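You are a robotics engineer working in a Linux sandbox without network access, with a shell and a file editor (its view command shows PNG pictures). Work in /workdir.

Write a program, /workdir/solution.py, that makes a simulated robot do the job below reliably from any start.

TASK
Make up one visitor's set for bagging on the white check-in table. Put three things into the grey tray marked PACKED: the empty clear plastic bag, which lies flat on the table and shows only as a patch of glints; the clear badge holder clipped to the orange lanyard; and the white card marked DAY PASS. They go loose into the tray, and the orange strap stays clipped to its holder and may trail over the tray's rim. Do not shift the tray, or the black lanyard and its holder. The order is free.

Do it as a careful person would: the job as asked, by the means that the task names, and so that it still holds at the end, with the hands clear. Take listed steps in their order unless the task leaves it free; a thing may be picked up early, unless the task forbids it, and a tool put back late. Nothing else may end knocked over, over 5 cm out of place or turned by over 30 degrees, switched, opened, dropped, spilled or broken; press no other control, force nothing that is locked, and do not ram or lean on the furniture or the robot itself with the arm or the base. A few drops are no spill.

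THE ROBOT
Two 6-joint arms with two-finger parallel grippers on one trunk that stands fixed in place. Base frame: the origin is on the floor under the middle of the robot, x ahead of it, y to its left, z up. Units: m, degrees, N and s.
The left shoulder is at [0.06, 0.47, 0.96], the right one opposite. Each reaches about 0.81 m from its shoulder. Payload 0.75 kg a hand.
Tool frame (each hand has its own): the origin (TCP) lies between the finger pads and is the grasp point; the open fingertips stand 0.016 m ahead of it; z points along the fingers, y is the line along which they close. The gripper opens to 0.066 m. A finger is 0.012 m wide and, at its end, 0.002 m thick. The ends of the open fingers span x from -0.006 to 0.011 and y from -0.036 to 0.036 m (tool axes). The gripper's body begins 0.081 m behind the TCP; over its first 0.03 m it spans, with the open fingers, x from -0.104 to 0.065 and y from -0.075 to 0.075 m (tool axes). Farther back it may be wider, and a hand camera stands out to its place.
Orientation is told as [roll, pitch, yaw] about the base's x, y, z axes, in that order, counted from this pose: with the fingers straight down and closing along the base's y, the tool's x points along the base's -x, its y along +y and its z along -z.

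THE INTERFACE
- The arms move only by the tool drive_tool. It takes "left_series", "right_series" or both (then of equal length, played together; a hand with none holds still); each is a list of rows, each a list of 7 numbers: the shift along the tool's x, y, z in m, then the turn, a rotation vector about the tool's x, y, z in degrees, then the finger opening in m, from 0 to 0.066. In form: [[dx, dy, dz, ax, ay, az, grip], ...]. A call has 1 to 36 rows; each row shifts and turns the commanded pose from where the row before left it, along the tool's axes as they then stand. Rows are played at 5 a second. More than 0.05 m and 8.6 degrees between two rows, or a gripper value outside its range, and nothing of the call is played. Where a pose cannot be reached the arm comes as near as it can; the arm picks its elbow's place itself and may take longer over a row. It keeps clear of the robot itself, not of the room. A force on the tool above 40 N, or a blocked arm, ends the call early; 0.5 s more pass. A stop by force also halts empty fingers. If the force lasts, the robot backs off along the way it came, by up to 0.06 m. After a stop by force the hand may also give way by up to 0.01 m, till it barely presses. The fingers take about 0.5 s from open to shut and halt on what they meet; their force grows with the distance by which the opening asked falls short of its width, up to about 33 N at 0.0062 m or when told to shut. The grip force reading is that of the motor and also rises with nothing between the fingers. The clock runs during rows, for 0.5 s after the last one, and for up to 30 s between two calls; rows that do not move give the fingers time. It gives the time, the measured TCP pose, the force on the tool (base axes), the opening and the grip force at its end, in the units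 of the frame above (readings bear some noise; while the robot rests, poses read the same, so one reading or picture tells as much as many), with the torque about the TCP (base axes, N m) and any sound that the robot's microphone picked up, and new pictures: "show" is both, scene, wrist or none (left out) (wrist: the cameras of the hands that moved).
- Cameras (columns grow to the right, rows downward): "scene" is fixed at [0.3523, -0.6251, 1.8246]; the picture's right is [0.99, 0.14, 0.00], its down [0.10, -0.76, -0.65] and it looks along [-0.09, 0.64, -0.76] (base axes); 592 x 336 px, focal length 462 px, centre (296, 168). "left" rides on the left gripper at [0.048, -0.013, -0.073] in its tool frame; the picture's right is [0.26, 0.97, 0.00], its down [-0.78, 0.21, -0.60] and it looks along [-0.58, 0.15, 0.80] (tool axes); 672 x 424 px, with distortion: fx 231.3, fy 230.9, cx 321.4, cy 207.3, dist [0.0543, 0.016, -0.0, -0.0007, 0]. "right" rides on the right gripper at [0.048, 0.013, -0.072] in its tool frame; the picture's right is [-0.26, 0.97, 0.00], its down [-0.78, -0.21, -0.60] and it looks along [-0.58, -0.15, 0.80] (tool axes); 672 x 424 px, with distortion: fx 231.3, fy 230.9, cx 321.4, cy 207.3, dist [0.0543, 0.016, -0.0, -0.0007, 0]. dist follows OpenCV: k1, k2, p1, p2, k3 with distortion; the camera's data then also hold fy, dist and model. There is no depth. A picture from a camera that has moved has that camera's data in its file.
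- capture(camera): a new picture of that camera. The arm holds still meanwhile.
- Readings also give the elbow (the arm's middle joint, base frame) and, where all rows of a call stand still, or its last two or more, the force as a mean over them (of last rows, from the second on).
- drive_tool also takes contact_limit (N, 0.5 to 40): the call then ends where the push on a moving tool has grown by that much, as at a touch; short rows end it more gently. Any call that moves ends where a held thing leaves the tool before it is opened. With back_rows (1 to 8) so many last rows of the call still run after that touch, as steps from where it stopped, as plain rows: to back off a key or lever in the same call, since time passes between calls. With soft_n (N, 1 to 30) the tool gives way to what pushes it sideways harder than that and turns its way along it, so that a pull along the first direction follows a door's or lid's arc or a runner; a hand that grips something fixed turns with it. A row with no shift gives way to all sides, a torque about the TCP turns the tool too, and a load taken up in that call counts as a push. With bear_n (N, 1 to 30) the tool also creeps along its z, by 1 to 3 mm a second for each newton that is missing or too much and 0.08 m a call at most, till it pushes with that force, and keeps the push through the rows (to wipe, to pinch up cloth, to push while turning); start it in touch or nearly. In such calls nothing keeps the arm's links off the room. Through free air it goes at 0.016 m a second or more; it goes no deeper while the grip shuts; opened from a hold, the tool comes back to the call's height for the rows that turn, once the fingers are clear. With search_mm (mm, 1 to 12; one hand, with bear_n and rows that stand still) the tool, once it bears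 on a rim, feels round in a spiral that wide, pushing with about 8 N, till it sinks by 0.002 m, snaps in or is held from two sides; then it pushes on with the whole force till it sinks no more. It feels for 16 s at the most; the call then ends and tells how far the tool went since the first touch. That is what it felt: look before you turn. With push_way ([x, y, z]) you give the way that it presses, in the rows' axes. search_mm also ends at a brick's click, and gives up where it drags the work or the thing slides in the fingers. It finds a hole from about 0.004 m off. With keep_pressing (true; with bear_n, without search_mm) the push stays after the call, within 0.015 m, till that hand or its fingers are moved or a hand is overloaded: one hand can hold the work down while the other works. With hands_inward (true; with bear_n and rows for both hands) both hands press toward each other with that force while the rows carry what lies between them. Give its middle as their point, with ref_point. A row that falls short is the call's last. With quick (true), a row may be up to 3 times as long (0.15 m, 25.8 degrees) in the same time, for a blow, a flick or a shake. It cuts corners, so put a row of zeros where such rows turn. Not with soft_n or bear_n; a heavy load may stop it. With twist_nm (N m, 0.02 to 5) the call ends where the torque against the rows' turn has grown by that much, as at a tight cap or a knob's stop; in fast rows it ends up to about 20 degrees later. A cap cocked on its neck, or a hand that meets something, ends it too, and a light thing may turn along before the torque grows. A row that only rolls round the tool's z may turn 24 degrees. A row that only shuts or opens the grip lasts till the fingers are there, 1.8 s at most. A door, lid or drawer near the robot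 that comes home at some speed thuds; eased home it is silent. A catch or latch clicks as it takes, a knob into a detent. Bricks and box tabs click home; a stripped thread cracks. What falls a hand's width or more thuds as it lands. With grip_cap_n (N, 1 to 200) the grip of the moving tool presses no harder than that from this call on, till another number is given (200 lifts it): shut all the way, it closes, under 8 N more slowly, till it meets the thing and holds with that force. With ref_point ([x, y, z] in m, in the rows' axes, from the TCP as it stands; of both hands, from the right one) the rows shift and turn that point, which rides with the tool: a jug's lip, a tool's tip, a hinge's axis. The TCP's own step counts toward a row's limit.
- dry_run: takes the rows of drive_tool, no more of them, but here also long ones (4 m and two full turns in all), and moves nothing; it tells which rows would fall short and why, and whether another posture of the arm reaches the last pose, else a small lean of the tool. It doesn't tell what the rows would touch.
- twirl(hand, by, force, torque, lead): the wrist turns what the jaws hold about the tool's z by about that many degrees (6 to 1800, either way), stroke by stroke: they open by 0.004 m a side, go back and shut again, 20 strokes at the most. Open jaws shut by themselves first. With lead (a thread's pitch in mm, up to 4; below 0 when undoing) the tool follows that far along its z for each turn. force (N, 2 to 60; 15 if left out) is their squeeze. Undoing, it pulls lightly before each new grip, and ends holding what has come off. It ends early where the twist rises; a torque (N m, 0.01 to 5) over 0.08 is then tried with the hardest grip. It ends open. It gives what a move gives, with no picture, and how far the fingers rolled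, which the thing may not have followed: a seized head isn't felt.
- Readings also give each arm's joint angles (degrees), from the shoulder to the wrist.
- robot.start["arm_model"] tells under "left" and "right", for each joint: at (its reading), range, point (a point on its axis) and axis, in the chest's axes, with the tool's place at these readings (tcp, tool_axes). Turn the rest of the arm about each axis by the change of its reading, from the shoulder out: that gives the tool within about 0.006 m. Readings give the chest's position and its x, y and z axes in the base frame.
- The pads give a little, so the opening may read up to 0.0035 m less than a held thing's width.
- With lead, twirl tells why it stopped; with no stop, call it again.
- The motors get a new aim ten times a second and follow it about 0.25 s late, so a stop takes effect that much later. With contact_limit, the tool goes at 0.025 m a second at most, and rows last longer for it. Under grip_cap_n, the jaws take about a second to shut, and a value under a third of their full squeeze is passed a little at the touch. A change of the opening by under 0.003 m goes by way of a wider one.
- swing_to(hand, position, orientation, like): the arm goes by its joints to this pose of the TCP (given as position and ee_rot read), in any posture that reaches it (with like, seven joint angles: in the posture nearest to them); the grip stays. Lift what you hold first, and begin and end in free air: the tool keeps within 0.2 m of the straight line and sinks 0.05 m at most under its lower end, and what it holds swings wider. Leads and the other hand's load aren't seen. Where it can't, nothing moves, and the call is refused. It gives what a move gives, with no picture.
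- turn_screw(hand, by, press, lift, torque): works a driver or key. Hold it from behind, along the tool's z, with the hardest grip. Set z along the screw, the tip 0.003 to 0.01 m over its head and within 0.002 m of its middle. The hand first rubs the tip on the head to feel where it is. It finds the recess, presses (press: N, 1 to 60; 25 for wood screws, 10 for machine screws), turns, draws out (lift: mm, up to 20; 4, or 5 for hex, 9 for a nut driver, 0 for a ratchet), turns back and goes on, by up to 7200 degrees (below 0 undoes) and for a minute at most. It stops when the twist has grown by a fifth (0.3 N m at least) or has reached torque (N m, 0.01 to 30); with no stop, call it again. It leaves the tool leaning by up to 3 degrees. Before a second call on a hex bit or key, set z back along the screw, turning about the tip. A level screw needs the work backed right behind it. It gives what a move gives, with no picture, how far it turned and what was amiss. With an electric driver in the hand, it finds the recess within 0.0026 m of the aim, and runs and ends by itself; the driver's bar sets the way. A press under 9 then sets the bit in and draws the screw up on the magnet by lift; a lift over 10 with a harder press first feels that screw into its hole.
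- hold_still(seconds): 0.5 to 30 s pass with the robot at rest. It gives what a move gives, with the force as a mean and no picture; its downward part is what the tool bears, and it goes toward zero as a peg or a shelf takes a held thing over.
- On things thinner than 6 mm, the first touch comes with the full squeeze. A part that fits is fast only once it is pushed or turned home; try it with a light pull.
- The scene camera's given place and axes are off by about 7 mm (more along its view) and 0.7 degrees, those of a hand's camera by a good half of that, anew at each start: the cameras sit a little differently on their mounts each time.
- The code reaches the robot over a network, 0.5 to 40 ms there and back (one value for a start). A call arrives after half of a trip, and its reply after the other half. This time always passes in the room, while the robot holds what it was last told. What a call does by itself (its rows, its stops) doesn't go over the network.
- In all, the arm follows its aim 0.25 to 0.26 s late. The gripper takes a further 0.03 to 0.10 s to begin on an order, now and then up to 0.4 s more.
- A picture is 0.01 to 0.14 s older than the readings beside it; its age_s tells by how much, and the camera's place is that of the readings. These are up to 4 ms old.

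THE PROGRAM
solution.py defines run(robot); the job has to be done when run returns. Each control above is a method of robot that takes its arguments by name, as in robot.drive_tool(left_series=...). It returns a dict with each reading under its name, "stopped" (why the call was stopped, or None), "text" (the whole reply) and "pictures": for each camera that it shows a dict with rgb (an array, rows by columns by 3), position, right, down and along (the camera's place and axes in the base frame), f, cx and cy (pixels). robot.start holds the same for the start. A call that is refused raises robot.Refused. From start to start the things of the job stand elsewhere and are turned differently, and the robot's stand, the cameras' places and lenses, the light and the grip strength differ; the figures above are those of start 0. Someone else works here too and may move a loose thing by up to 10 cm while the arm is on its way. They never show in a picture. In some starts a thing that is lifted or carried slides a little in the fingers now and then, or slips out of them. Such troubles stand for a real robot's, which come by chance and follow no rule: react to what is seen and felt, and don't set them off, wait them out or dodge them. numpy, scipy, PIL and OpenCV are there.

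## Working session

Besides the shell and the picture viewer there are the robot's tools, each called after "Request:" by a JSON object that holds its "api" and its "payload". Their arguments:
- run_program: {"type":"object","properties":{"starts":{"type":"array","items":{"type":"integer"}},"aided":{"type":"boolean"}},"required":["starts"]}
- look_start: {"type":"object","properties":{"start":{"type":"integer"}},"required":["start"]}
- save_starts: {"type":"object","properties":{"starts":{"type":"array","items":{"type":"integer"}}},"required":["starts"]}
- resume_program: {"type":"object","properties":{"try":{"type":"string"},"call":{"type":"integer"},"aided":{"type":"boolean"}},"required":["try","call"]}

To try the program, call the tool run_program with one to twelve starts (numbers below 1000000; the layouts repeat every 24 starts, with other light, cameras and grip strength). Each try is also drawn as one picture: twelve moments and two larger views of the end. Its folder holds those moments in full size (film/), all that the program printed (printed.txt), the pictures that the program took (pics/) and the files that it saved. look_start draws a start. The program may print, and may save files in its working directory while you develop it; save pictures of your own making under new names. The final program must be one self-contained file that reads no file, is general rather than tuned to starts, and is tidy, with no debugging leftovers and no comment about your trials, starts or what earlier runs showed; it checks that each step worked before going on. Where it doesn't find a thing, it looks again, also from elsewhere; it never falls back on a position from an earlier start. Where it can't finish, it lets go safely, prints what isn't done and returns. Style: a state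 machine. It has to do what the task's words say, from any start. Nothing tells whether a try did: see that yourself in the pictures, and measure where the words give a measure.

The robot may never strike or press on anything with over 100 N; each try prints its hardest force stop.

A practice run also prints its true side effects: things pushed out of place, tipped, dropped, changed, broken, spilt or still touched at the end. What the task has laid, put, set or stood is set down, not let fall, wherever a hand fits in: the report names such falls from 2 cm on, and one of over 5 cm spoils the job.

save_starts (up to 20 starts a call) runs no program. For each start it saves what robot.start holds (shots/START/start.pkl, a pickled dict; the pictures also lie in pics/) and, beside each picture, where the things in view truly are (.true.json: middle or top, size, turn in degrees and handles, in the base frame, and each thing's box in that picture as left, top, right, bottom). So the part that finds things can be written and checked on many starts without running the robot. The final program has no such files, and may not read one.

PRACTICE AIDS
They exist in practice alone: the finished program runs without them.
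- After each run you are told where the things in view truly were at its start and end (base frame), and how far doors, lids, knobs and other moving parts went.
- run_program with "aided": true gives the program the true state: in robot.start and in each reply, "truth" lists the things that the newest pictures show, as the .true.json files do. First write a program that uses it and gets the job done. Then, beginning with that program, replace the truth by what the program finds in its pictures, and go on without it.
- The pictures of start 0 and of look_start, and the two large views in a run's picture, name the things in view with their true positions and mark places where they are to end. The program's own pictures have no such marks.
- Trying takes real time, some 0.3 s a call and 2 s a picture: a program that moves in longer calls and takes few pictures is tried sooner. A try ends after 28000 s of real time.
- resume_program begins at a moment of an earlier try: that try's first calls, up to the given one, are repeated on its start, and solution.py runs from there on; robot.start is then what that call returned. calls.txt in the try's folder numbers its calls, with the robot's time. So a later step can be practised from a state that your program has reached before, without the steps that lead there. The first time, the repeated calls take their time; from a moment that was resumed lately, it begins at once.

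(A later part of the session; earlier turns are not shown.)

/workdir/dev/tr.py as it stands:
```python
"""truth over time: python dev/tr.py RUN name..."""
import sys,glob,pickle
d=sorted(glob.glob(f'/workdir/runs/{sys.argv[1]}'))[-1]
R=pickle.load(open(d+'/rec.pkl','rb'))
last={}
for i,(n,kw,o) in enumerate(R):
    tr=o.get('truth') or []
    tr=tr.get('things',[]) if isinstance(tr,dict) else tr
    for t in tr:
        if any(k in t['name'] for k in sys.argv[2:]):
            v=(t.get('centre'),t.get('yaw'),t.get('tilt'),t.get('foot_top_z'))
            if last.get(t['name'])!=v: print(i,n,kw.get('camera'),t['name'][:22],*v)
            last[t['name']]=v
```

Request:
{"api": "run_program", "payload": {"starts": [0,2,3,4,5,7,8,11], "aided": true}}

```text
start 0: the program ran to its end; ended at 148 s after 84 calls; force stops 0; side effects: none; picture: runs/015_start0/film.png
truly, at the start (base frame, m): plastic bag middle [0.568, 0.213, 0.941], its own corners [[0.628, 0.147, 0.943], [0.652, 0.244, 0.941], [0.509, 0.279, 0.94], [0.485, 0.182, 0.941]], 100% lying open; packed tray middle [0.36, 0.007, 0.965], turned 87.0 degrees; orange lanyard's badge holder middle [0.282, -0.18, 0.942], turned 180.0 degrees; day pass middle [0.354, 0.235, 0.94], turned -56.0 degrees; swivel ring middle [0.355, -0.17, 0.942], turned to 0.0 degrees (shut 0.0, open 360.0); tape crimp middle [0.373, -0.163, 0.942], turned to -0.6 degrees (shut -170.0, open 170.0); orange lanyard middle [0.388, -0.161, 0.947], its own corners [[0.391, -0.166, 0.941], [0.391, -0.166, 0.943], [0.384, -0.148, 0.943], [0.384, -0.148, 0.941]], 75% lying open; short black lanyard middle [0.591, -0.324, 0.947], its own corners [[0.603, -0.23, 0.944], [0.621, -0.238, 0.946], [0.603, -0.23,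 0.946], [0.621, -0.238, 0.944]], 80% lying open
truly, at the end (base frame, m): plastic bag middle [0.342, 0.008, 0.958], its own corners [[0.419, -0.022, 0.946], [0.387, 0.071, 0.946], [0.296, 0.031, 1.009], [0.278, -0.046, 0.961]], 77% lying open; packed tray middle [0.36, 0.007, 0.965], turned 87.0 degrees; orange lanyard's badge holder middle [0.425, 0.045, 0.955], turned 167.0 degrees; day pass middle [0.385, 0.011, 0.943], turned -60.0 degrees; short black lanyard middle [0.591, -0.324, 0.947], its own corners [[0.603, -0.23, 0.944], [0.621, -0.238, 0.946], [0.603, -0.23, 0.946], [0.621, -0.238, 0.944]], 80% lying open; orange lanyard middle [0.427, -0.091, 0.959], its own corners [[0.435, -0.019, 0.947], [0.435, -0.019, 0.945], [0.42, -0.006, 0.945], [0.42, -0.006, 0.947]], 57% lying open
truly, parts that move: swivel ring turns from 0 (shut) to 360 (open) degrees: 0 at the start, 0 to 0 on the way, 0 at the end; tape crimp turns from -170 (shut) to 170 (open) degrees: -0.6 at the start, -0.6 to -0.6 on the way, -0.6 at the end; tape crimp turns from -170 (shut) to 170 (open) degrees: -0.6 at the start, -0.6 to -0.3 on the way, -0.3 at the end; swivel ring turns from 0 (shut) to 360 (open) degrees: 0 at the start, 0 to 0 on the way, 0 at the end; swivel ring turns from 0 (shut) to 360 (open) degrees: 0 at the start, 0 to 0 on the way, 0 at the end; tape crimp turns from -170 (shut) to 170 (open) degrees: -0.3 at the start, -0.3 to -0.3 on the way, -0.3 at the end; snap hook turns from -75 (shut) to 143 (open) degrees: 137.5 at the start, 137.5 to 137.5 on the way, 137.5 at the end; tape crimp turns from -170 (shut) to 170 (open) degrees: -37.7 at the start, -37.7 to -37.7 on the way, -37.7 at the end
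lay_flat (orange lanyard's badge holder): stopped in row 14 (right hand): the held thing left the tool; the commanded pose is now the measured one
The day pass is in the tray.
The plastic bag is in the tray.
The orange lanyard's badge holder is in the tray.

start 2: the program ran to its end; ended at 280 s after 158 calls; force stops 0; side effects: none; picture: runs/015_start2/film.png
truly, at the start (base frame, m): plastic bag middle [0.568, 0.213, 0.941], its own corners [[0.628, 0.147, 0.943], [0.652, 0.244, 0.941], [0.509, 0.279, 0.94], [0.485, 0.182, 0.941]], 100% lying open; packed tray middle [0.41, 0.04, 0.965], turned -90.0 degrees; orange lanyard's badge holder middle [0.282, -0.18, 0.942], turned 180.0 degrees; day pass middle [0.349, 0.377, 0.94], turned 82.0 degrees; swivel ring middle [0.355, -0.17, 0.942], turned to 0.0 degrees (shut 0.0, open 360.0); tape crimp middle [0.373, -0.163, 0.942], turned to -0.6 degrees (shut -170.0, open 170.0); orange lanyard middle [0.388, -0.161, 0.947], its own corners [[0.391, -0.166, 0.941], [0.391, -0.166, 0.943], [0.384, -0.148, 0.943], [0.384, -0.148, 0.941]], 75% lying open; short black lanyard middle [0.591, -0.324, 0.947], its own corners [[0.603, -0.23, 0.944], [0.621, -0.238, 0.946], [0.603, -0.23, 0.946], [0.621, -0.238, 0.944]], 80% lying open
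truly, at the end (base frame, m): plastic bag middle [0.384, 0.04, 0.958], its own corners [[0.43, -0.026, 0.944], [0.452, 0.071, 0.944], [0.351, 0.08, 0.995], [0.337, 0.022, 1.0]], 65% lying open; packed tray middle [0.41, 0.04, 0.965], turned -90.0 degrees; orange lanyard's badge holder middle [0.429, 0.048, 0.952], turned 175.0 degrees; day pass middle [0.417, 0.037, 0.943], turned 81.0 degrees; short black lanyard middle [0.591, -0.324, 0.947], its own corners [[0.603, -0.23, 0.944], [0.621, -0.238, 0.946], [0.603, -0.23, 0.946], [0.621, -0.238, 0.944]], 80% lying open
truly, parts that move: swivel ring turns from 0 (shut) to 360 (open) degrees: 0 at the start, 0 to 0 on the way, 0 at the end; tape crimp turns from -170 (shut) to 170 (open) degrees: -0.6 at the start, -0.6 to -0.6 on the way, -0.6 at the end; snap hook turns from -75 (shut) to 143 (open) degrees: 137.5 at the start, 137.5 to 137.5 on the way, 137.5 at the end; tape crimp turns from -170 (shut) to 170 (open) degrees: -0.6 at the start, -0.6 to -0.3 on the way, -0.3 at the end; tape crimp turns from -170 (shut) to 170 (open) degrees: -0.3 at the start, -0.3 to -0.3 on the way, -0.3 at the end; tape crimp turns from -170 (shut) to 170 (open) degrees: -44.3 at the start, -44.3 to -44.3 on the way, -44.3 at the end; tape crimp turns from -170 (shut) to 170 (open) degrees: -16.4 at the start, -16.4 to -16.4 on the way, -16.4 at the end; tape crimp turns from -170 (shut) to 170 (open) degrees: -40.9 at the start, -40.9 to -40.9 on the way, -40.9 at the end
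pinch_bag (plastic bag): the fingers shut on nothing
pinch_bag (plastic bag): the fingers shut on nothing
pinch_bag (plastic bag): the fingers shut on nothing
The day pass is in the tray.
The plastic bag is in the tray.
The orange lanyard's badge holder is in the tray.

start 3: the program ran to its end; ended at 151 s after 82 calls; force stops 0; side effects: none; picture: runs/015_start3/film.png
truly, at the start (base frame, m): plastic bag middle [0.668, 0.263, 0.941], its own corners [[0.728, 0.197, 0.943], [0.752, 0.294, 0.941], [0.609, 0.329, 0.94], [0.585, 0.232, 0.941]], 100% lying open; packed tray middle [0.467, 0.07, 0.965], turned 84.0 degrees; orange lanyard's badge holder middle [0.382, -0.13, 0.942], turned 180.0 degrees; day pass middle [0.453, 0.421, 0.94], turned -26.0 degrees; swivel ring middle [0.455, -0.12, 0.942], turned to 0.0 degrees (shut 0.0, open 360.0); tape crimp middle [0.473, -0.113, 0.942], turned to -0.6 degrees (shut -170.0, open 170.0); orange lanyard middle [0.488, -0.111, 0.947], its own corners [[0.491, -0.116, 0.941], [0.491, -0.116, 0.943], [0.484, -0.098, 0.943], [0.484, -0.098, 0.941]], 75% lying open
truly, at the end (base frame, m): plastic bag middle [0.452, 0.058, 0.954], its own corners [[0.485, -0.016, 0.948], [0.526, 0.065, 0.959], [0.423, 0.122, 0.973], [0.383, 0.058, 0.961]], 66% lying open; packed tray middle [0.467, 0.07, 0.965], turned 84.0 degrees; orange lanyard's badge holder middle [0.467, 0.087, 0.966], turned -121.0 degrees; day pass middle [0.492, 0.077, 0.943], turned -38.0 degrees
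truly, parts that move: swivel ring turns from 0 (shut) to 360 (open) degrees: 0 at the start, 0 to 0 on the way, 0 at the end; tape crimp turns from -170 (shut) to 170 (open) degrees: -0.6 at the start, -0.6 to -0.3 on the way, -0.3 at the end; tape crimp turns from -170 (shut) to 170 (open) degrees: -0.6 at the start, -0.6 to -0.6 on the way, -0.6 at the end; tape crimp turns from -170 (shut) to 170 (open) degrees: -0.3 at the start, -0.3 to -0.3 on the way, -0.3 at the end; swivel ring turns from 0 (shut) to 360 (open) degrees: 0 at the start, 0 to 0 on the way, 0 at the end; swivel ring turns from 0 (shut) to 360 (open) degrees: 0 at the start, 0 to 0 on the way, 0 at the end; snap hook turns from -75 (shut) to 143 (open) degrees: 137.5 at the start, 137.5 to 137.5 on the way, 137.5 at the end; tape crimp turns from -170 (shut) to 170 (open) degrees: -0.2 at the start, -0.2 to -0.2 on the way, -0.2 at the end
The day pass is in the tray.
The plastic bag is in the tray.
The orange lanyard's badge holder is in the tray.

start 4: the program ran to its end; ended at 141 s after 76 calls; force stops 0; side effects: none; picture: runs/015_start4/film.png
truly, at the start (base frame, m): plastic bag middle [0.568, 0.213, 0.941], its own corners [[0.628, 0.147, 0.943], [0.652, 0.244, 0.941], [0.509, 0.279, 0.94], [0.485, 0.182, 0.941]], 100% lying open; packed tray middle [0.344, 0.075, 0.965], turned -91.0 degrees; orange lanyard's badge holder middle [0.282, -0.18, 0.942], turned 180.0 degrees; day pass middle [0.31, 0.392, 0.94], turned -70.0 degrees; swivel ring middle [0.355, -0.17, 0.942], turned to 0.0 degrees (shut 0.0, open 360.0); tape crimp middle [0.373, -0.163, 0.942], turned to -0.6 degrees (shut -170.0, open 170.0); orange lanyard middle [0.388, -0.161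, 0.947], its own corners [[0.391, -0.166, 0.941], [0.391, -0.166, 0.943], [0.384, -0.148, 0.943], [0.384, -0.148, 0.941]], 75% lying open; short black lanyard middle [0.591, -0.324, 0.947], its own corners [[0.603, -0.23, 0.944], [0.621, -0.238, 0.946], [0.603, -0.23, 0.946], [0.621, -0.238, 0.944]], 80% lying open
truly, at the end (base frame, m): plastic bag middle [0.355, 0.033, 0.959], its own corners [[0.437, 0.031, 0.944], [0.37, 0.102, 0.943], [0.284, 0.037, 0.98], [0.328, -0.021, 0.989]], 66% lying open; packed tray middle [0.344, 0.075, 0.965], turned -91.0 degrees; orange lanyard's badge holder middle [0.371, 0.085, 0.952], turned 180.0 degrees; day pass middle [0.27, 0.391, 0.94], turned -70.0 degrees; short black lanyard middle [0.591, -0.324, 0.947], its own corners [[0.603, -0.23, 0.944], [0.621, -0.238, 0.946], [0.603, -0.23, 0.946], [0.621, -0.238, 0.944]], 80% lying open
truly, parts that move: swivel ring turns from 0 (shut) to 360 (open) degrees: 0 at the start, 0 to 0 on the way, 0 at the end; tape crimp turns from -170 (shut) to 170 (open) degrees: -0.6 at the start, -14.7 to -0.3 on the way, -14.7 at the end; snap hook turns from -75 (shut) to 143 (open) degrees: 137.5 at the start, 137.5 to 137.5 on the way, 137.5 at the end; swivel ring turns from 0 (shut) to 360 (open) degrees: 0 at the start, 0 to 0 on the way, 0 at the end; swivel ring turns from 0 (shut) to 360 (open) degrees: 0 at the start, 0 to 0 on the way, 0 at the end; tape crimp turns from -170 (shut) to 170 (open) degrees: -0.6 at the start, -0.6 to -0.3 on the way, -0.3 at the end; tape crimp turns from -170 (shut) to 170 (open) degrees: -0.3 at the start, -0.3 to -0.3 on the way, -0.3 at the end; tape crimp turns from -170 (shut) to 170 (open) degrees: -43 at the start, -43 to -43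 on the way, -43 at the end
pinch_flat (day pass): the arm fell short
The day pass is in the tray.
The plastic bag is in the tray.
The orange lanyard's badge holder is in the tray.

start 5: the program ran to its end; ended at 246 s after 136 calls; force stops 0; side effects: none; picture: runs/015_start5/film.png
truly, at the start (base frame, m): plastic bag middle [0.618, 0.213, 0.941], its own corners [[0.678, 0.147, 0.943], [0.702, 0.244, 0.941], [0.559, 0.279, 0.94], [0.535, 0.182, 0.941]], 100% lying open; packed tray middle [0.424, 0.041, 0.965], turned -176.0 degrees; orange lanyard's badge holder middle [0.332, -0.18, 0.942], turned 180.0 degrees; day pass middle [0.445, 0.29, 0.94], turned 173.0 degrees; swivel ring middle [0.405, -0.17, 0.942], turned to 0.0 degrees (shut 0.0, open 360.0); tape crimp middle [0.423, -0.163, 0.942], turned to -0.6 degrees (shut -170.0, open 170.0); orange lanyard middle [0.438, -0.161, 0.947], its own corners [[0.441, -0.166, 0.941], [0.441, -0.166, 0.943], [0.434, -0.148, 0.943], [0.434, -0.148, 0.941]], 75% lying open; short black lanyard middle [0.641, -0.324, 0.947], its own corners [[0.653, -0.23, 0.944], [0.671, -0.238, 0.946], [0.653, -0.23, 0.946], [0.671, -0.238, 0.944]], 80% lying open
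truly, at the end (base frame, m): plastic bag middle [0.392, 0.088, 0.954], its own corners [[0.422, 0.016, 0.95], [0.461, 0.1, 0.955], [0.337, 0.144, 0.96], [0.343, 0.086, 0.984]], 66% lying open; packed tray middle [0.424, 0.041, 0.965], turned -176.0 degrees; orange lanyard's badge holder middle [0.443, 0.049, 0.959], turned 175.0 degrees; day pass middle [0.446, 0.084, 0.943], turned -173.0 degrees; short black lanyard middle [0.641, -0.324, 0.947], its own corners [[0.653, -0.23, 0.944], [0.671, -0.238, 0.946], [0.653, -0.23, 0.946], [0.671, -0.238, 0.944]], 80% lying open
truly, parts that move: swivel ring turns from 0 (shut) to 360 (open) degrees: 0 at the start, 0 to 0 on the way, 0 at the end; tape crimp turns from -170 (shut) to 170 (open) degrees: -0.6 at the start, -0.6 to -0.3 on the way, -0.3 at the end; tape crimp turns from -170 (shut) to 170 (open) degrees: -0.6 at the start, -0.6 to -0.6 on the way, -0.6 at the end; swivel ring turns from 0 (shut) to 360 (open) degrees: 0 at the start, 0 to 0 on the way, 0 at the end; snap hook turns from -75 (shut) to 143 (open) degrees: 137.5 at the start, 137.5 to 137.5 on the way, 137.5 at the end; swivel ring turns from 0 (shut) to 360 (open) degrees: 0 at the start, 0 to 0 on the way, 0 at the end; tape crimp turns from -170 (shut) to 170 (open) degrees: -0.3 at the start, -0.3 to -0.3 on the way, -0.3 at the end; tape crimp turns from -170 (shut) to 170 (open) degrees: -0.6 at the start, -0.6 to -0.6 on the way, -0.6 at the end
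pinch_bag (plastic bag): the fingers shut on nothing
pinch_bag (plastic bag): the fingers shut on nothing
The day pass is in the tray.
The plastic bag is in the tray.
The orange lanyard's badge holder is in the tray.

start 7: the program ran to its end; ended at 151 s after 84 calls; force stops 0; side effects: none; picture: runs/015_start7/film.png
truly, at the start (base frame, m): plastic bag middle [0.568, 0.263, 0.941], its own corners [[0.628, 0.197, 0.942], [0.652, 0.294, 0.941], [0.509, 0.329, 0.94], [0.485, 0.233, 0.943]], 100% lying open; packed tray middle [0.41, 0.09, 0.965], turned -90.0 degrees; orange lanyard's badge holder middle [0.282, -0.13, 0.942], turned 180.0 degrees; day pass middle [0.41, 0.268, 0.94], turned 149.0 degrees; short black lanyard middle [0.591, -0.274, 0.947], its own corners [[0.603, -0.18, 0.944], [0.621, -0.188, 0.946], [0.603, -0.18, 0.946], [0.621, -0.188, 0.944]], 80% lying open; swivel ring middle [0.355, -0.12, 0.942], turned to 0.0 degrees (shut 0.0, open 360.0); tape crimp middle [0.373, -0.113, 0.942], turned to -0.6 degrees (shut -170.0, open 170.0); orange lanyard middle [0.388, -0.111, 0.947], its own corners [[0.391, -0.116, 0.941], [0.391, -0.116, 0.943], [0.384, -0.098, 0.943], [0.384, -0.098, 0.941]], 75% lying open
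truly, at the end (base frame, m): plastic bag middle [0.412, 0.074, 0.954], its own corners [[0.478, 0.03, 0.959], [0.458, 0.125, 0.95], [0.355, 0.122, 0.952], [0.361, 0.033, 0.978]], 67% lying open; packed tray middle [0.41, 0.09, 0.965], turned -90.0 degrees; orange lanyard's badge holder middle [0.435, 0.111, 0.955], turned -175.0 degrees; day pass middle [0.441, 0.086, 0.943], turned 150.0 degrees; short black lanyard middle [0.591, -0.274, 0.947], its own corners [[0.603, -0.18, 0.944], [0.621, -0.188, 0.946], [0.603, -0.18, 0.946], [0.621, -0.188, 0.944]], 80% lying open
truly, parts that move: swivel ring turns from 0 (shut) to 360 (open) degrees: 0 at the start, 0 to 0 on the way, 0 at the end; tape crimp turns from -170 (shut) to 170 (open) degrees: -0.6 at the start, -0.6 to -0.3 on the way, -0.3 at the end; tape crimp turns from -170 (shut) to 170 (open) degrees: -0.6 at the start, -0.6 to -0.6 on the way, -0.6 at the end; swivel ring turns from 0 (shut) to 360 (open) degrees: 0 at the start, 0 to 0 on the way, 0 at the end; snap hook turns from -75 (shut) to 143 (open) degrees: 137.5 at the start, 137.5 to 137.5 on the way, 137.5 at the end; swivel ring turns from 0 (shut) to 360 (open) degrees: 0 at the start, 0 to 0 on the way, 0 at the end; tape crimp turns from -170 (shut) to 170 (open) degrees: -0.3 at the start, -0.3 to -0.3 on the way, -0.3 at the end; tape crimp turns from -170 (shut) to 170 (open) degrees: -0.2 at the start, -0.2 to -0.2 on the way, -0.2 at the end
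The day pass is in the tray.
The plastic bag is in the tray.
The orange lanyard's badge holder is in the tray.

start 8: the program ran to its end; ended at 149 s after 84 calls; force stops 0; side effects: none; picture: runs/015_start8/film.png
truly, at the start (base frame, m): plastic bag middle [0.618, 0.213, 0.941], its own corners [[0.678, 0.147, 0.943], [0.702, 0.244, 0.941], [0.559, 0.279, 0.94], [0.535, 0.182, 0.941]], 100% lying open; packed tray middle [0.391, 0.012, 0.965], turned -173.0 degrees; orange lanyard's badge holder middle [0.332, -0.18, 0.942], turned 180.0 degrees; day pass middle [0.408, 0.256, 0.94], turned 89.0 degrees; swivel ring middle [0.405, -0.169, 0.942], turned to 0.0 degrees (shut 0.0, open 360.0); tape crimp middle [0.423, -0.162, 0.942], turned to -0.6 degrees (shut -170.0, open 170.0); orange lanyard middle [0.438, -0.161, 0.947], its own corners [[0.441, -0.166, 0.941], [0.441, -0.166, 0.943], [0.434, -0.147, 0.943], [0.434, -0.147, 0.941]], 75% lying open; short black lanyard middle [0.641, -0.324, 0.947], its own corners [[0.653, -0.23, 0.944], [0.671, -0.238, 0.946], [0.653, -0.23, 0.946], [0.671, -0.238, 0.944]], 80% lying open
truly, at the end (base frame, m): plastic bag middle [0.383, 0.021, 0.953], its own corners [[0.363, -0.057, 0.951], [0.449, -0.015, 0.944], [0.397, 0.087, 0.971], [0.331, 0.075, 0.957]], 69% lying open; packed tray middle [0.391, 0.012, 0.965], turned -172.0 degrees; orange lanyard's badge holder middle [0.41, 0.013, 0.962], turned -171.0 degrees; day pass middle [0.409, 0.013, 0.943], turned 97.0 degrees; short black lanyard middle [0.641, -0.324, 0.947], its own corners [[0.653, -0.23, 0.944], [0.671, -0.238, 0.946], [0.653, -0.23, 0.946], [0.671, -0.238, 0.944]], 80% lying open
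truly, parts that move: swivel ring turns from 0 (shut) to 360 (open) degrees: 0 at the start, 0 to 0 on the way, 0 at the end; tape crimp turns from -170 (shut) to 170 (open) degrees: -0.6 at the start, -0.6 to -0.3 on the way, -0.3 at the end; tape crimp turns from -170 (shut) to 170 (open) degrees: -0.6 at the start, -0.6 to -0.6 on the way, -0.6 at the end; tape crimp turns from -170 (shut) to 170 (open) degrees: -0.3 at the start, -0.3 to -0.3 on the way, -0.3 at the end; swivel ring turns from 0 (shut) to 360 (open) degrees: 0 at the start, 0 to 0 on the way, 0 at the end; snap hook turns from -75 (shut) to 143 (open) degrees: 137.5 at the start, 137.5 to 137.5 on the way, 137.5 at the end; swivel ring turns from 0 (shut) to 360 (open) degrees: 0 at the start, 0 to 0 on the way, 0 at the end; tape crimp turns from -170 (shut) to 170 (open) degrees: -1.2 at the start, -1.2 to -1.2 on the way, -1.2 at the end
The day pass is in the tray.
The plastic bag is in the tray.
The orange lanyard's badge holder is in the tray.

start 11: the program ran to its end; ended at 189 s after 113 calls; force stops 0; side effects: none; picture: runs/015_start11/film.png
truly, at the start (base frame, m): plastic bag middle [0.568, 0.263, 0.941], its own corners [[0.628, 0.197, 0.942], [0.652, 0.294, 0.941], [0.509, 0.329, 0.94], [0.485, 0.233, 0.943]], 100% lying open; packed tray middle [0.41, 0.09, 0.965], turned -90.0 degrees; orange lanyard's badge holder middle [0.282, -0.13, 0.942], turned 180.0 degrees; day pass middle [0.42, 0.28, 0.94], turned 1.0 degrees; short black lanyard middle [0.591, -0.274, 0.947], its own corners [[0.603, -0.18, 0.944], [0.621, -0.188, 0.946], [0.603, -0.18, 0.946], [0.621, -0.188, 0.944]], 80% lying open; swivel ring middle [0.355, -0.12, 0.942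], turned to 0.0 degrees (shut 0.0, open 360.0); tape crimp middle [0.373, -0.113, 0.942], turned to -0.6 degrees (shut -170.0, open 170.0); orange lanyard middle [0.388, -0.111, 0.947], its own corners [[0.391, -0.116, 0.941], [0.391, -0.116, 0.943], [0.384, -0.098, 0.943], [0.384, -0.098, 0.941]], 75% lying open
truly, at the end (base frame, m): plastic bag middle [0.416, 0.046, 0.961], its own corners [[0.489, 0.024, 0.974], [0.454, 0.107, 0.945], [0.348, 0.075, 0.963], [0.388, 0.006, 1.006]], 62% lying open; packed tray middle [0.41, 0.09, 0.965], turned -90.0 degrees; orange lanyard's badge holder middle [0.425, 0.104, 0.95], turned -164.0 degrees; day pass middle [0.431, 0.088, 0.943], turned -5.0 degrees; short black lanyard middle [0.591, -0.274, 0.947], its own corners [[0.603, -0.18, 0.944], [0.621, -0.188, 0.946], [0.603, -0.18, 0.946], [0.621, -0.188, 0.944]], 80% lying open
truly, parts that move: swivel ring turns from 0 (shut) to 360 (open) degrees: 0 at the start, 0 to 0 on the way, 0 at the end; tape crimp turns from -170 (shut) to 170 (open) degrees: -0.6 at the start, -0.6 to -0.3 on the way, -0.3 at the end; tape crimp turns from -170 (shut) to 170 (open) degrees: -0.6 at the start, -0.6 to -0.3 on the way, -0.3 at the end; swivel ring turns from 0 (shut) to 360 (open) degrees: 0 at the start, 0 to 0 on the way, 0 at the end; snap hook turns from -75 (shut) to 143 (open) degrees: 137.5 at the start, 137.5 to 137.5 on the way, 137.5 at the end; swivel ring turns from 0 (shut) to 360 (open) degrees: 0 at the start, 0 to 0 on the way, 0 at the end; tape crimp turns from -170 (shut) to 170 (open) degrees: -0.3 at the start, -0.3 to -0.3 on the way, -0.3 at the end; tape crimp turns from -170 (shut) to 170 (open) degrees: -37.9 at the start, -37.9 to -37.9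 on the way, -37.9 at the end
The day pass is in the tray.
The plastic bag is in the tray.
The orange lanyard's badge holder is in the tray.
```

```bash
cd /workdir; python dev/lg.py 015_start4 2 | head -60
```

```text
=== 015_start4
0 start <SURV> |1sc |2l |3ri f1.00/30 f1.00/30 e0.80/106 T0.6 t1.00/47 C0.99 c0.97/78 H0.51 h0.98/42 <CHOO> <SEAR> |4sc C0.98 c0.97/78
INSPECT card [-21 3 0] tray [-18 -3 -1] edge 0.2267 -0.2 h 0.9401 [-0. 0. 0. -0. 0. 0.]
   5 l 17r t=5.7 p=[0.3193 0.0967 1.1298] r=[3.8 -3.3 -101.0] F=[-10.7 17.5 -14.6] w=0.066 g=0.2 |6l t1.00/29
   7 l 16r t=9.6 p=[0.3278 0.0998 1.1284] r=[-0.7 -3.1 -8.3] F=[-12.7 18.0 -14.5] w=0.066 g=0.0 |8l t1.00/39
   9 l 2r t=11.1 p=[0.3279 0.0998 1.1285] r=[-0.7 -3.1 -8.0] F=[-11.4 16.3 -11.6] w=0.0 g=18.3
   10 l 12r t=14.4 p=[0.2766 0.4046 1.099] r=[3.3 0.3 12.5] F=[10.7 -5.5 6.6] w=0.0655 g=0.0 |11l C0.87 c1.00/74 e1.00/31
SLIDE card [2 -8 0] tray [-3 -3 -1] edge 0.2493 -0.5 h 0.9438 [ 0.2 -0.9 0.1 2.5 -1.9 -0.6]
   12 l 6r t=16.9 p=[0.3097 0.3943 1.0562] r=[2.9 1.1 2.3] F=[0.8 1.3 7.1] w=0.0 g=18.3
   13 l 5r t=18.4 p=[0.3097 0.3933 0.9911] r=[2.8 1.2 1.6] F=[0.2 0.9 5.8] w=0.0 g=18.1
   14 l 5r t=19.9 p=[0.3102 0.393 0.9735] r=[2.8 1.2 1.4] F=[-0.3 -0.2 7.5] w=0.0 g=18.0
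   15 l 6r t=21.7 p=[0.3098 0.3935 0.9573] r=[2.7 1.2 0.9] F=[0.2 -1.7 8.9] w=0.0 g=18.5
   16 l 2r t=22.6 p=[0.3103 0.3935 0.9566] r=[2.7 1.0 0.9] F=[0.3 -1.6 25.7] w=0.0 g=18.4 |17l c0.98/51
   18 l 5r t=24.3 p=[0.2838 0.3933 0.957] r=[2.3 -0.8 1.0] F=[15.4 -0.4 15.0] w=0.0 g=18.8
   19 l 3r t=25.5 p=[0.2742 0.393 0.9568] r=[2.3 -0.8 1.0] F=[15.7 -1.9 16.3] w=0.0 g=18.5
   20 l 7r t=27.4 p=[0.2736 0.3925 0.9909] r=[3.0 1.7 0.9] F=[0.4 -2.0 -7.4] w=0.0 g=18.4
INSPECT card [11 -6 0] tray [3 -7 0] edge 0.2580 0.0 h 0.9432 [ 0.6 -1. 0.5 1.7 -2.9 0.2]
   21 l 7r t=30.6 p=[0.2677 0.3943 1.0999] r=[3.0 1.9 9.5] F=[-5.0 1.9 -7.9] w=0.0658 g=0.1 |22l C0.96 c1.00/80 e1.00/23
PINCH_FLAT card [7 -5 0] tray [3 -7 0] edge 0.2574 -0.0 h 0.9429 [ 0.6 -1. 0.6 1.7 -3. 0.1]
   23 l 16r t=34.7 p=[0.2045 0.3744 1.0284] r=[47.9 1.5 -67.8] F=[3.7 -11.8 1.3] w=0.0658 g=0.0 |24l t1.00/17 c0.99/80
   25 l 11r t=37.4 p=[0.194 0.3871 0.9718] r=[81.5 -0.8 -69.8] F=[-1.9 -0.8 8.8] w=0.0398 g=0.1
>> left hand out of reach approached as far as the arm can: row 10 (row 10: the arm would meet the robot's body; short by 0.007 m and 0.0 degrees)
RECOVER card [7 -4 0] tray [3 -6 0] edge 0.2568 -0.2 h 0.9425 [ 0.6 -0.9 0.5 1.5 -2.8 -0. ]
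   26 l 1r t=38.4 p=[0.1946 0.3875 0.9707] r=[81.6 -1.0 -69.7] F=[-1.6 -0.2 8.6] w=0.0297 g=0.0
   27 l 8r t=40.5 p=[0.157 0.3771 1.0166] r=[82.4 0.1 -69.3] F=[-0.2 -2.2 -10.8] w=0.0297 g=0.1 <CONF>
   28 l 15r t=44.1 p=[0.3347 0.1021 1.1195] r=[1.8 -1.2 -53.3] F=[-13.7 18.1 -12.8] w=0.0658 g=0.0 |29l t0.97/36 C0.46
   30 l 12r t=47.3 p=[0.3336 0.095 1.1192] r=[0.4 -2.0 -3.2] F=[-7.0 13.5 -8.3] w=0.0658 g=0.1 |31l t0.95/39 C0.5
   32 l 18r t=51.6 p=[0.3434 0.1025 1.1206] r=[1.9 0.6 -103.3] F=[6.1 -8.1 2.3] w=0.0658 g=0.1 |33l t1.00/30 C0.52 <CHOO> <SEAR> |34sc B32
INSPECT bag [7 -2 -6] tray [4 -6 -1] edge 0.2566 -0.2 h 0.9424 [ 0.5 -0.9 0.5 1.6 -2.9 0.1]
   35 l 19r t=56.3 p=[0.5254 0.2396 1.081] r=[-3.7 -10.2 3.7] F=[-17.2 8.9 -9.1] w=0.0658 g=0.1 |36l B75
PINCH_BAG bag [3 -4 5] tray [4 -6 -1] edge 0.2566 -0.2 h 0.9424 [ 0.5 -0.9 0.5 1.6 -2.9 0.1]
   37 l 10r t=59.0 p=[0.5548 0.2279 1.0407] r=[1.9 -10.9 -26.8] F=[-7.8 3.8 0.1] w=0.0497 g=0.0
   38 l 5r t=60.6 p=[0.5691 0.2206 0.9778] r=[1.9 -11.2 -27.0] F=[-2.7 0.3 3.5] w=0.0497 g=0.1
   39 l 6r t=62.3 p=[0.5691 0.2211 0.9603] r=[2.0 -11.3 -27.1] F=[15.6 -8.7 3.0] w=0.0497 g=0.1
   40 l 5r t=63.9 p=[0.5712 0.2203 0.9565] r=[1.7 -12.1 -27.0] F=[9.2 -5.1 13.8] w=0.0499 g=0.1
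   41 l 2r t=64.8 p=[0.5725 0.2199 0.9563] r=[1.7 -12.7 -27.0] F=[13.9 -8.4 18.4] w=0.0499 g=0.0
   42 l 2r t=65.7 p=[0.573 0.2197 0.9563] r=[1.7 -13.0 -27.0] F=[13.1 -9.2 19.6] w=0.0499 g=0.1
   43 l 4r t=72.5 p=[0.5735 0.2197 0.9562] r=[1.9 -13.2 -27.4] F=[6.8 -4.2 15.4] w=0.0021 g=8.4
   44 l 10r t=75.0 p=[0.5564 0.2281 1.0293] r=[1.7 -10.0 -26.9] F=[-12.0 5.4 -8.4] w=0.0018 g=8.6
LAY_BAG bag [17 -15 5] tray [4 -5 -1] edge 0.2561 -0.2 h 0.9427 [ 0.5 -0.8 0.5 1.6 -2.8 0.1]
   45 l 14r t=78.4 p=[0.3517 0.0827 1.0463] r=[4.2 0.8 -1.3] F=[-13.6 19.1 -9.5] w=0.0018 g=8.8
   46 l 7r t=80.3 p=[0.352 0.083 0.9798] r=[4.5 1.0 -1.4] F=[15.0 -20.3 2.9] w=0.0018 g=8.6
   47 l 4r t=81.7 p=[0.3517 0.0826 0.9752] r=[4.3 1.0 -1.4] F=[4.5 -5.4 5.1] w=0.0018 g=8.6
   48 l 2r t=82.8 p=[0.3517 0.0826 0.975] r=[4.3 1.0 -1.4] F=[-3.8 5.2 -1.0] w=0.0299 g=0.0
   49 l 8r t=85.0 p=[0.351 0.082 1.0468] r=[4.1 0.9 -1.2] F=[-14.3 18.1 -8.9] w=0.0299 g=0.0 <CONF>
   50 l 12r t=87.9 p=[0.3358 0.1007 1.1164] r=[1.7 -0.5 -53.3] F=[3.5 -4.7 -4.1] w=0.066 g=0.0 |51l t1.00/35 B58 <CHOO> <SEAR> |52sc H0.5 h1.00/43
INSPECT holder [0 -3 -1] tray [4 -5 0] edge 0.2559 -0.2 h 0.9432 [ 0.5 -0.9 0.5 1.4 -2.7 -0.1]
   53 l 13r t=91.5 p=[0.2783 0.476 1.1372] r=[1.7 3.2 1.0] F=[10.5 -0.5 5.6] w=0.066 g=0.1
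   54 r 18r t=95.7 p=[0.3076 0.0101 1.1156] r=[13.4 -13.9 15.3] F=[-11.2 -21.3 -12.2] w=0.066 g=0.2 |55ri t1.00/39
   56 r 16r t=99.7 p=[0.3216 0.0122 1.1082] r=[-14.2 -13.0 108.8] F=[-7.0 -10.0 -4.0] w=0.066 g=0.0 |57ri t1.00/32
   58 r 2r t=101.1 p=[0.3222 0.0121 1.1083] r=[-14.3 -13.0 108.8] F=[-4.9 -8.7 -3.3] w=0.0 g=17.7
   59 r 16r t=105.7 p=[0.2726 -0.1795 1.0959] r=[-1.0 -0.3 23.1] F=[10.0 15.0 6.7] w=0.066 g=0.2 |60ri H0.6 h0.96/52 e1.00/33
PINCH_FLAT holder [2 -3 0] tray [8 -2 0] edge 0.2545 -0.6 h 0.9438 [-1.6 -0.8 0.3 1. 0. -0.9]
   61 r 14r t=109.3 p=[0.2006 -0.1857 1.0207] r=[-46.1 0.5 90.4] F=[-1.1 13.6 1.5] w=0.066 g=0.1 |62ri t1.00/17 h0.98/43u5
   63 r 11r t=112.2 p=[0.1963 -0.1826 0.9499] r=[-78.3 0.7 89.7] F=[-0.1 2.1 6.1] w=0.04 g=0.1
   64 r 5r t=113.8 p=[0.2141 -0.1817 0.9482] r=[-78.4 1.1 90.0] F=[-2.9 8.8 -4.5] w=0.04 g=0.1
   65 r 4r t=115.1 p=[0.2268 -0.18 0.9482] r=[-78.3 1.0 90.1] F=[-3.2 9.7 -4.8] w=0.04 g=0.1
   66 r 2r t=116.3 p=[0.227 -0.1801 0.9484] r=[-78.3 1.2 90.1] F=[-1.2 3.2 -0.2] w=0.0032 g=22.6
   67 r 4r t=117.6 p=[0.2277 -0.1813 0.9846] r=[-78.4 2.2 90.4] F=[1.6 -0.5 -10.7] w=0.0023 g=23.1
LAY_FLAT holder [-1 -5 -1] tray [6 -4 0] edge 0.2530 -0.7 h 0.9442 [-0.7 -1.3 0.5 -0. 0.3 0.2]
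```

```bash
cd /workdir; python dev/lg.py 015_start0 2 | tail -32; python dev/tr.py 015_start0 "badge" | tail -5
```

```text
   55 l 5r t=93.3 p=[0.3585 0.0047 0.9765] r=[-7.6 -6.1 -2.6] F=[13.8 -22.6 4.0] w=0.0019 g=6.4
   56 l 2r t=94.5 p=[0.3577 0.0047 0.975] r=[-7.8 -6.0 -2.6] F=[13.9 -23.3 4.4] w=0.03 g=0.1
   57 l 8r t=96.6 p=[0.3531 0.0127 1.0578] r=[-8.0 -6.4 -2.5] F=[-14.4 23.3 -11.8] w=0.03 g=0.3 <CONF>
   58 l 12r t=100.6 p=[0.3272 0.0505 1.1243] r=[0.6 -15.0 -57.5] F=[12.2 -22.0 11.8] w=0.0659 g=0.0 |59l t0.96/24 B50 <CHOO> <SEAR> |60sc H0.56 h1.00/47
INSPECT holder [0 -5 0] tray [-3 -4 0] edge 0.2492 0.0 h 0.9438 [ 0. -0.6 0.2 0.3 0.3 0.2]
   61 l 14r t=104.4 p=[0.2813 0.4706 1.1389] r=[-0.5 -0.2 0.1] F=[10.4 -1.3 5.5] w=0.0659 g=0.1
   62 r 14r t=107.8 p=[0.3184 -0.0419 1.1198] r=[10.0 -10.4 12.0] F=[-12.4 -21.4 -15.6] w=0.0659 g=0.1 |63ri t1.00/37
   64 r 15r t=111.5 p=[0.3292 -0.0405 1.1201] r=[-10.5 -10.3 103.7] F=[-9.8 -15.0 -10.5] w=0.0659 g=0.0 |65ri t1.00/32
   66 r 2r t=112.9 p=[0.3292 -0.04 1.12] r=[-10.4 -10.5 103.7] F=[-3.7 -3.1 -0.1] w=0.0 g=25.4
   67 r 15r t=117.2 p=[0.2712 -0.1825 1.1004] r=[0.0 -0.5 22.7] F=[9.2 12.8 5.2] w=0.0659 g=0.1 |68ri H0.58 h0.98/52 t1.00/25 e1.00/23
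PINCH_FLAT holder [-1 -3 0] tray [-2 -3 0] edge 0.2495 0.0 h 0.9446 [-0.3 -0.4 0. -1. 0.7 0.5]
   69 r 14r t=120.9 p=[0.1983 -0.1895 1.0157] r=[-44.3 0.8 90.5] F=[0.6 12.3 0.9] w=0.0659 g=0.0 |70ri t1.00/18 h1.00/52
   71 r 10r t=123.6 p=[0.1948 -0.1864 0.9488] r=[-77.0 1.4 89.0] F=[-0.5 4.1 5.4] w=0.04 g=0.1
   72 r 5r t=125.1 p=[0.2149 -0.1851 0.947] r=[-77.1 1.4 89.3] F=[-2.4 4.9 -1.1] w=0.04 g=0.2
   73 r 3r t=126.2 p=[0.2255 -0.1854 0.946] r=[-77.1 1.4 89.3] F=[-3.1 8.2 -2.3] w=0.04 g=0.1
   74 r 2r t=127.4 p=[0.226 -0.1854 0.9461] r=[-77.2 1.4 89.3] F=[-1.9 5.2 0.2] w=0.003 g=32.8
   75 r 4r t=128.7 p=[0.2268 -0.1873 0.9798] r=[-76.8 2.5 89.6] F=[1.8 -1.0 -10.8] w=0.0019 g=32.7
LAY_FLAT holder [-3 -3 0] tray [-4 -4 0] edge 0.2480 -0.1 h 0.9443 [-0. -0.6 0.3 -1.3 0.9 0.9]
   76 r 19r t=133.2 p=[0.3315 -0.0014 1.148] r=[-50.6 1.0 89.6] F=[-5.6 -26.7 -13.9] w=0.0019 g=32.8
   77 r 14r t=136.7 p=[0.3403 0.0093 1.0313] r=[-49.7 0.7 89.1] F=[3.2 8.9 2.2] w=0.0 g=26.1 stopped in row 14 (right hand): the held thing left the tool; the commanded pose is now the measured one
>> stopped in row 14 (right hand): the held thing left the tool; the commanded pose is now the measured one
RECOVER holder [-146 -230 13] tray [-4 -4 0] edge 0.2480 -0.1 h 0.9443 [-0. -0.6 0.3 -1.3 0.9 0.9]
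   78 r 0r t=137.8 p=[0.3403 0.0092 1.0312] r=[-49.7 0.8 89.1] F=[2.0 8.0 2.4] w=0.0 g=25.7
   79 r 0r t=138.8 p=[0.3402 0.0092 1.0311] r=[-49.7 0.8 89.1] F=[1.3 6.6 2.1] w=0.0 g=26.0
   80 r 0r t=139.8 p=[0.3402 0.0092 1.0311] r=[-49.7 0.8 89.1] F=[1.5 6.3 1.7] w=0.0 g=25.5
   81 r 1r t=141.2 p=[0.3402 0.0095 1.031] r=[-49.7 0.6 89.1] F=[0.4 0.0 -1.0] w=0.03 g=0.0 <CONF>
   82 r 12r t=144.3 p=[0.322 -0.0421 1.1295] r=[1.0 -16.1 59.2] F=[8.7 15.8 8.0] w=0.0659 g=0.0 |83ri t0.87/26 H0.47 <CHOO>
FINISH holder [-146 -230 13] tray [-4 -4 0] edge 0.2477 -0.2 h 0.9444 [ 0.1 -0.6 0.3 -1.3 1. 1.1]
   84 r 14r t=147.8 p=[0.2855 -0.4663 1.1415] r=[2.5 -1.3 1.3] F=[11.2 -0.1 7.4] w=0.0659 g=0.0
cpu 5.544366432 
 lay_flat (orange lanyard's badge holder): stopped in row 14 (right hand): the held thing left the tool; the commanded pose is now the measured one
The day pass ok;The plastic bag ok;The orange lanyard's badge holder ok;
32 drive_tool None short black lanyard's  [0.652, -0.217, 0.942] -72.0 0 [0.94, 0.943]
74 drive_tool None orange lanyard's badge [0.283, -0.18, 0.944] 180.0 4 [0.939, 0.95]
75 drive_tool None orange lanyard's badge [0.282, -0.182, 0.972] 180.0 12 [0.959, 0.985]
76 drive_tool None orange lanyard's badge [0.376, -0.002, 1.116] 177.0 38 [1.082, 1.15]
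77 drive_tool None orange lanyard's badge [0.425, 0.045, 0.955] 167.0 17 [0.943, 0.967]
```

```bash
cd /workdir; python dev/lg.py 015_start2 2 | awk '/^PINCH_BAG/,/^(RECOVER|LAY_BAG)/' | cut -c1-150; python dev/tr.py 015_start2 "bag" | head -30
```

```text
PINCH_BAG bag [-22 -11 2] tray [-24 -13 2] edge 0.2530 1.5 h 0.9357 [ 1.8 0.4 1. 0.8 -0.1 4.2]
   42 l 8r t=67.2 p=[0.5491 0.2264 1.0566] r=[1.3 -11.1 -30.7] F=[-28.0 15.1 -14.7] w=0.0498 g=0.0
   43 l 7r t=69.2 p=[0.5614 0.2189 0.9973] r=[1.3 -11.5 -30.9] F=[7.2 -2.8 8.2] w=0.0498 g=0.1
   44 l 6r t=70.9 p=[0.5622 0.2191 0.9753] r=[1.4 -11.4 -30.9] F=[10.0 -5.0 6.7] w=0.0498 g=0.1
   45 l 5r t=72.5 p=[0.5619 0.2161 0.9662] r=[1.4 -11.6 -31.2] F=[5.3 -2.4 7.2] w=0.0498 g=0.0
   46 l 2r t=73.4 p=[0.5619 0.2162 0.9608] r=[1.4 -11.4 -31.2] F=[-1.6 0.8 3.9] w=0.0498 g=0.0
   47 l 2r t=74.3 p=[0.563 0.2153 0.9599] r=[1.5 -11.8 -31.2] F=[8.9 -3.9 10.4] w=0.0498 g=0.2
   48 l 2r t=75.3 p=[0.5641 0.2145 0.9595] r=[1.5 -12.2 -31.3] F=[17.4 -8.9 17.0] w=0.0495 g=0.0
   49 l 4r t=82.2 p=[0.5622 0.2121 0.9591] r=[1.2 -12.3 -31.3] F=[-2.7 0.1 6.1] w=0.0 g=1.7
   50 l 11r t=85.0 p=[0.547 0.2248 1.0547] r=[1.2 -11.0 -31.0] F=[-23.3 10.6 -11.9] w=0.0 g=0.1
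   51 l 0r t=86.0 p=[0.5471 0.2249 1.0548] r=[1.2 -11.0 -31.0] F=[-18.0 7.7 -8.5] w=0.0 g=0.0
   52 l 0r t=87.0 p=[0.5473 0.225 1.0549] r=[1.2 -11.1 -31.0] F=[-17.9 8.0 -7.7] w=0.0 g=0.0
   53 l 0r t=88.0 p=[0.5474 0.2251 1.0549] r=[1.2 -11.1 -31.0] F=[-16.1 8.2 -6.9] w=0.0 g=0.0
RECOVER bag [-33 -30 2] tray [-24 -13 2] edge 0.2525 1.3 h 0.9353 [ 1.9 0.3 1. 0.7 -0.1 4.1]
PINCH_BAG bag [-24 -19 -8] tray [-26 -16 2] edge 0.2496 1.0 h 0.9362 [ 2.3 0.1 1. 0.7 -0.2 4.3]
   67 l 6r t=109.6 p=[0.5593 0.243 1.0562] r=[0.8 -10.8 -13.6] F=[-22.0 10.8 -10.7] w=0.0501 g=0.1
   68 l 7r t=111.5 p=[0.5731 0.2355 0.9967] r=[1.0 -11.1 -14.0] F=[6.7 -3.2 8.2] w=0.0501 g=0.0
   69 l 5r t=113.0 p=[0.5736 0.2348 0.9771] r=[1.0 -10.9 -14.0] F=[27.4 -12.4 6.2] w=0.0501 g=0.0
   70 l 6r t=114.8 p=[0.5721 0.234 0.9596] r=[0.9 -11.5 -14.3] F=[28.1 -12.9 6.4] w=0.0501 g=0.1
   71 l 3r t=115.9 p=[0.5731 0.2331 0.9591] r=[0.8 -11.9 -14.1] F=[-16.6 8.6 0.7] w=0.0498 g=0.1
   72 l 2r t=116.9 p=[0.5731 0.233 0.9591] r=[0.8 -11.9 -14.1] F=[-4.3 3.0 7.8] w=0.0498 g=0.1
   73 l 4r t=123.4 p=[0.5739 0.2313 0.9591] r=[0.8 -12.2 -14.3] F=[-3.2 0.9 6.8] w=0.0 g=2.0
   74 l 11r t=126.2 p=[0.558 0.2406 1.0539] r=[1.1 -10.9 -14.1] F=[-29.2 14.5 -14.4] w=0.0 g=1.7
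   75 l 0r t=127.2 p=[0.5581 0.2406 1.0541] r=[1.1 -10.9 -14.1] F=[-27.9 12.2 -12.8] w=0.0 g=2.0
   76 l 0r t=128.2 p=[0.5583 0.2407 1.0542] r=[1.1 -10.9 -14.1] F=[-25.3 10.7 -12.3] w=0.0 g=1.5
   77 l 0r t=129.2 p=[0.5584 0.2407 1.0543] r=[1.1 -10.9 -14.1] F=[-24.5 9.9 -11.0] w=0.0 g=1.7
RECOVER bag [-28 -42 -8] tray [-25 -16 2] edge 0.2494 0.9 h 0.9358 [ 2.2 0. 1. 0.7 -0.2 4.1]
PINCH_BAG bag [-23 -18 3] tray [-24 -15 1] edge 0.2471 0.5 h 0.9364 [ 2.3 -0. 0.9 0.6 -0.1 3.7]
   91 l 10r t=151.7 p=[0.5622 0.264 1.0547] r=[1.3 -10.3 -41.0] F=[-27.5 11.4 -14.4] w=0.0501 g=0.1
   92 l 7r t=153.7 p=[0.5743 0.2581 0.9961] r=[1.7 -11.0 -41.2] F=[7.1 -2.4 8.8] w=0.0501 g=0.0
   93 l 6r t=155.4 p=[0.5754 0.2569 0.9772] r=[1.6 -11.1 -41.4] F=[5.9 -2.1 8.7] w=0.0501 g=0.1
   94 l 6r t=157.2 p=[0.576 0.2565 0.9594] r=[1.6 -11.1 -41.3] F=[12.0 -2.9 11.6] w=0.0501 g=0.1
   95 l 2r t=158.1 p=[0.5764 0.2561 0.9593] r=[1.8 -11.7 -41.3] F=[19.8 -6.6 17.9] w=0.0498 g=0.1
   96 l 2r t=159.0 p=[0.5774 0.2555 0.9593] r=[1.9 -11.9 -41.4] F=[17.3 -5.1 18.3] w=0.0498 g=0.1
   97 l 4r t=165.6 p=[0.5759 0.2526 0.9589] r=[1.7 -12.1 -41.6] F=[12.7 -5.5 17.0] w=0.0 g=4.5
   98 l 11r t=168.3 p=[0.5621 0.261 1.0529] r=[1.3 -10.5 -41.6] F=[-28.4 11.0 -13.9] w=0.0 g=4.3
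   99 l 0r t=169.3 p=[0.5623 0.2611 1.0531] r=[1.3 -10.5 -41.6] F=[-28.2 9.6 -13.2] w=0.0 g=4.5
   100 l 0r t=170.4 p=[0.5624 0.2611 1.0532] r=[1.3 -10.5 -41.6] F=[-23.9 10.0 -12.4] w=0.0 g=3.9
   101 l 0r t=171.4 p=[0.5626 0.2612 1.0533] r=[1.3 -10.5 -41.6] F=[-23.7 9.6 -10.9] w=0.0 g=3.8
RECOVER bag [-36 -34 3] tray [-23 -15 1] edge 0.2472 0.5 h 0.9362 [ 2.2 -0. 0.9 0.6 -0.1 3.7]
PINCH_BAG bag [-18 -17 -9] tray [-22 -15 1] edge 0.2454 0.2 h 0.9366 [ 2.2 -0.1 0.9 0.4 -0.1 3.4]
   117 l 8r t=195.0 p=[0.5753 0.2809 1.0566] r=[1.0 -10.9 -23.3] F=[0.0 0.1 5.0] w=0.0501 g=0.2
   118 l 7r t=197.0 p=[0.5909 0.2744 0.9937] r=[0.9 -11.1 -23.5] F=[1.8 -1.5 6.6] w=0.0501 g=0.2
   119 l 5r t=198.5 p=[0.5918 0.2744 0.9797] r=[0.9 -11.0 -23.6] F=[22.8 -8.8 6.7] w=0.0501 g=0.0
   120 l 8r t=200.6 p=[0.5936 0.2731 0.9588] r=[0.9 -11.7 -23.6] F=[10.8 -2.2 13.7] w=0.0498 g=0.1
   121 l 2r t=201.6 p=[0.5944 0.2728 0.9588] r=[0.9 -12.2 -23.6] F=[20.4 -7.0 19.6] w=0.0498 g=0.2
   122 l 2r t=202.5 p=[0.5952 0.2724 0.9587] r=[0.9 -12.5 -23.5] F=[16.3 -5.4 20.9] w=0.0498 g=0.1
   123 l 4r t=209.3 p=[0.5951 0.2701 0.9587] r=[0.8 -12.9 -23.9] F=[-2.7 -0.4 10.5] w=0.0018 g=9.9
   124 l 11r t=212.0 p=[0.5758 0.281 1.0526] r=[0.7 -10.4 -23.5] F=[-30.1 10.1 -15.3] w=0.0018 g=9.8
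LAY_BAG bag [-5 -34 -9] tray [-22 -15 1] edge 0.2454 0.2 h 0.9365 [ 2.2 -0.1 0.9 0.4 -0.1 3.4]
0 start None plastic bag [0.568, 0.213, 0.941] None None None
47 drive_tool None plastic bag [0.569, 0.213, 0.941] None None None
48 drive_tool None plastic bag [0.57, 0.212, 0.941] None None None
49 drive_tool None plastic bag [0.581, 0.23, 0.941] None None None
50 drive_tool None plastic bag [0.579, 0.232, 0.941] None None None
71 drive_tool None plastic bag [0.58, 0.231, 0.941] None None None
73 drive_tool None plastic bag [0.587, 0.253, 0.941] None None None
74 drive_tool None plastic bag [0.583, 0.255, 0.941] None None None
94 drive_tool None plastic bag [0.583, 0.255, 0.942] None None None
95 drive_tool None plastic bag [0.584, 0.254, 0.942] None None None
96 drive_tool None plastic bag [0.585, 0.254, 0.942] None None None
97 drive_tool None plastic bag [0.6, 0.27, 0.942] None None None
98 drive_tool None plastic bag [0.596, 0.271, 0.941] None None None
120 drive_tool None plastic bag [0.597, 0.27, 0.942] None None None
121 drive_tool None plastic bag [0.598, 0.27, 0.942] None None None
122 drive_tool None plastic bag [0.599, 0.269, 0.942] None None None
123 drive_tool None plastic bag [0.602, 0.278, 0.954] None None None
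124 drive_tool None plastic bag [0.583, 0.288, 1.048] None None None
125 drive_tool None plastic bag [0.403, 0.058, 1.045] None None None
126 drive_tool None plastic bag [0.409, 0.05, 0.986] None None None
127 drive_tool None plastic bag [0.409, 0.05, 0.966] None None None
128 drive_tool None plastic bag [0.411, 0.039, 0.958] None None None
151 drive_tool None plastic bag [0.397, 0.035, 0.958] None None None
152 drive_tool None plastic bag [0.395, 0.035, 0.958] None None None
154 drive_tool None plastic bag [0.383, 0.04, 0.957] None None None
155 drive_tool None plastic bag [0.384, 0.04, 0.958] None None None
```

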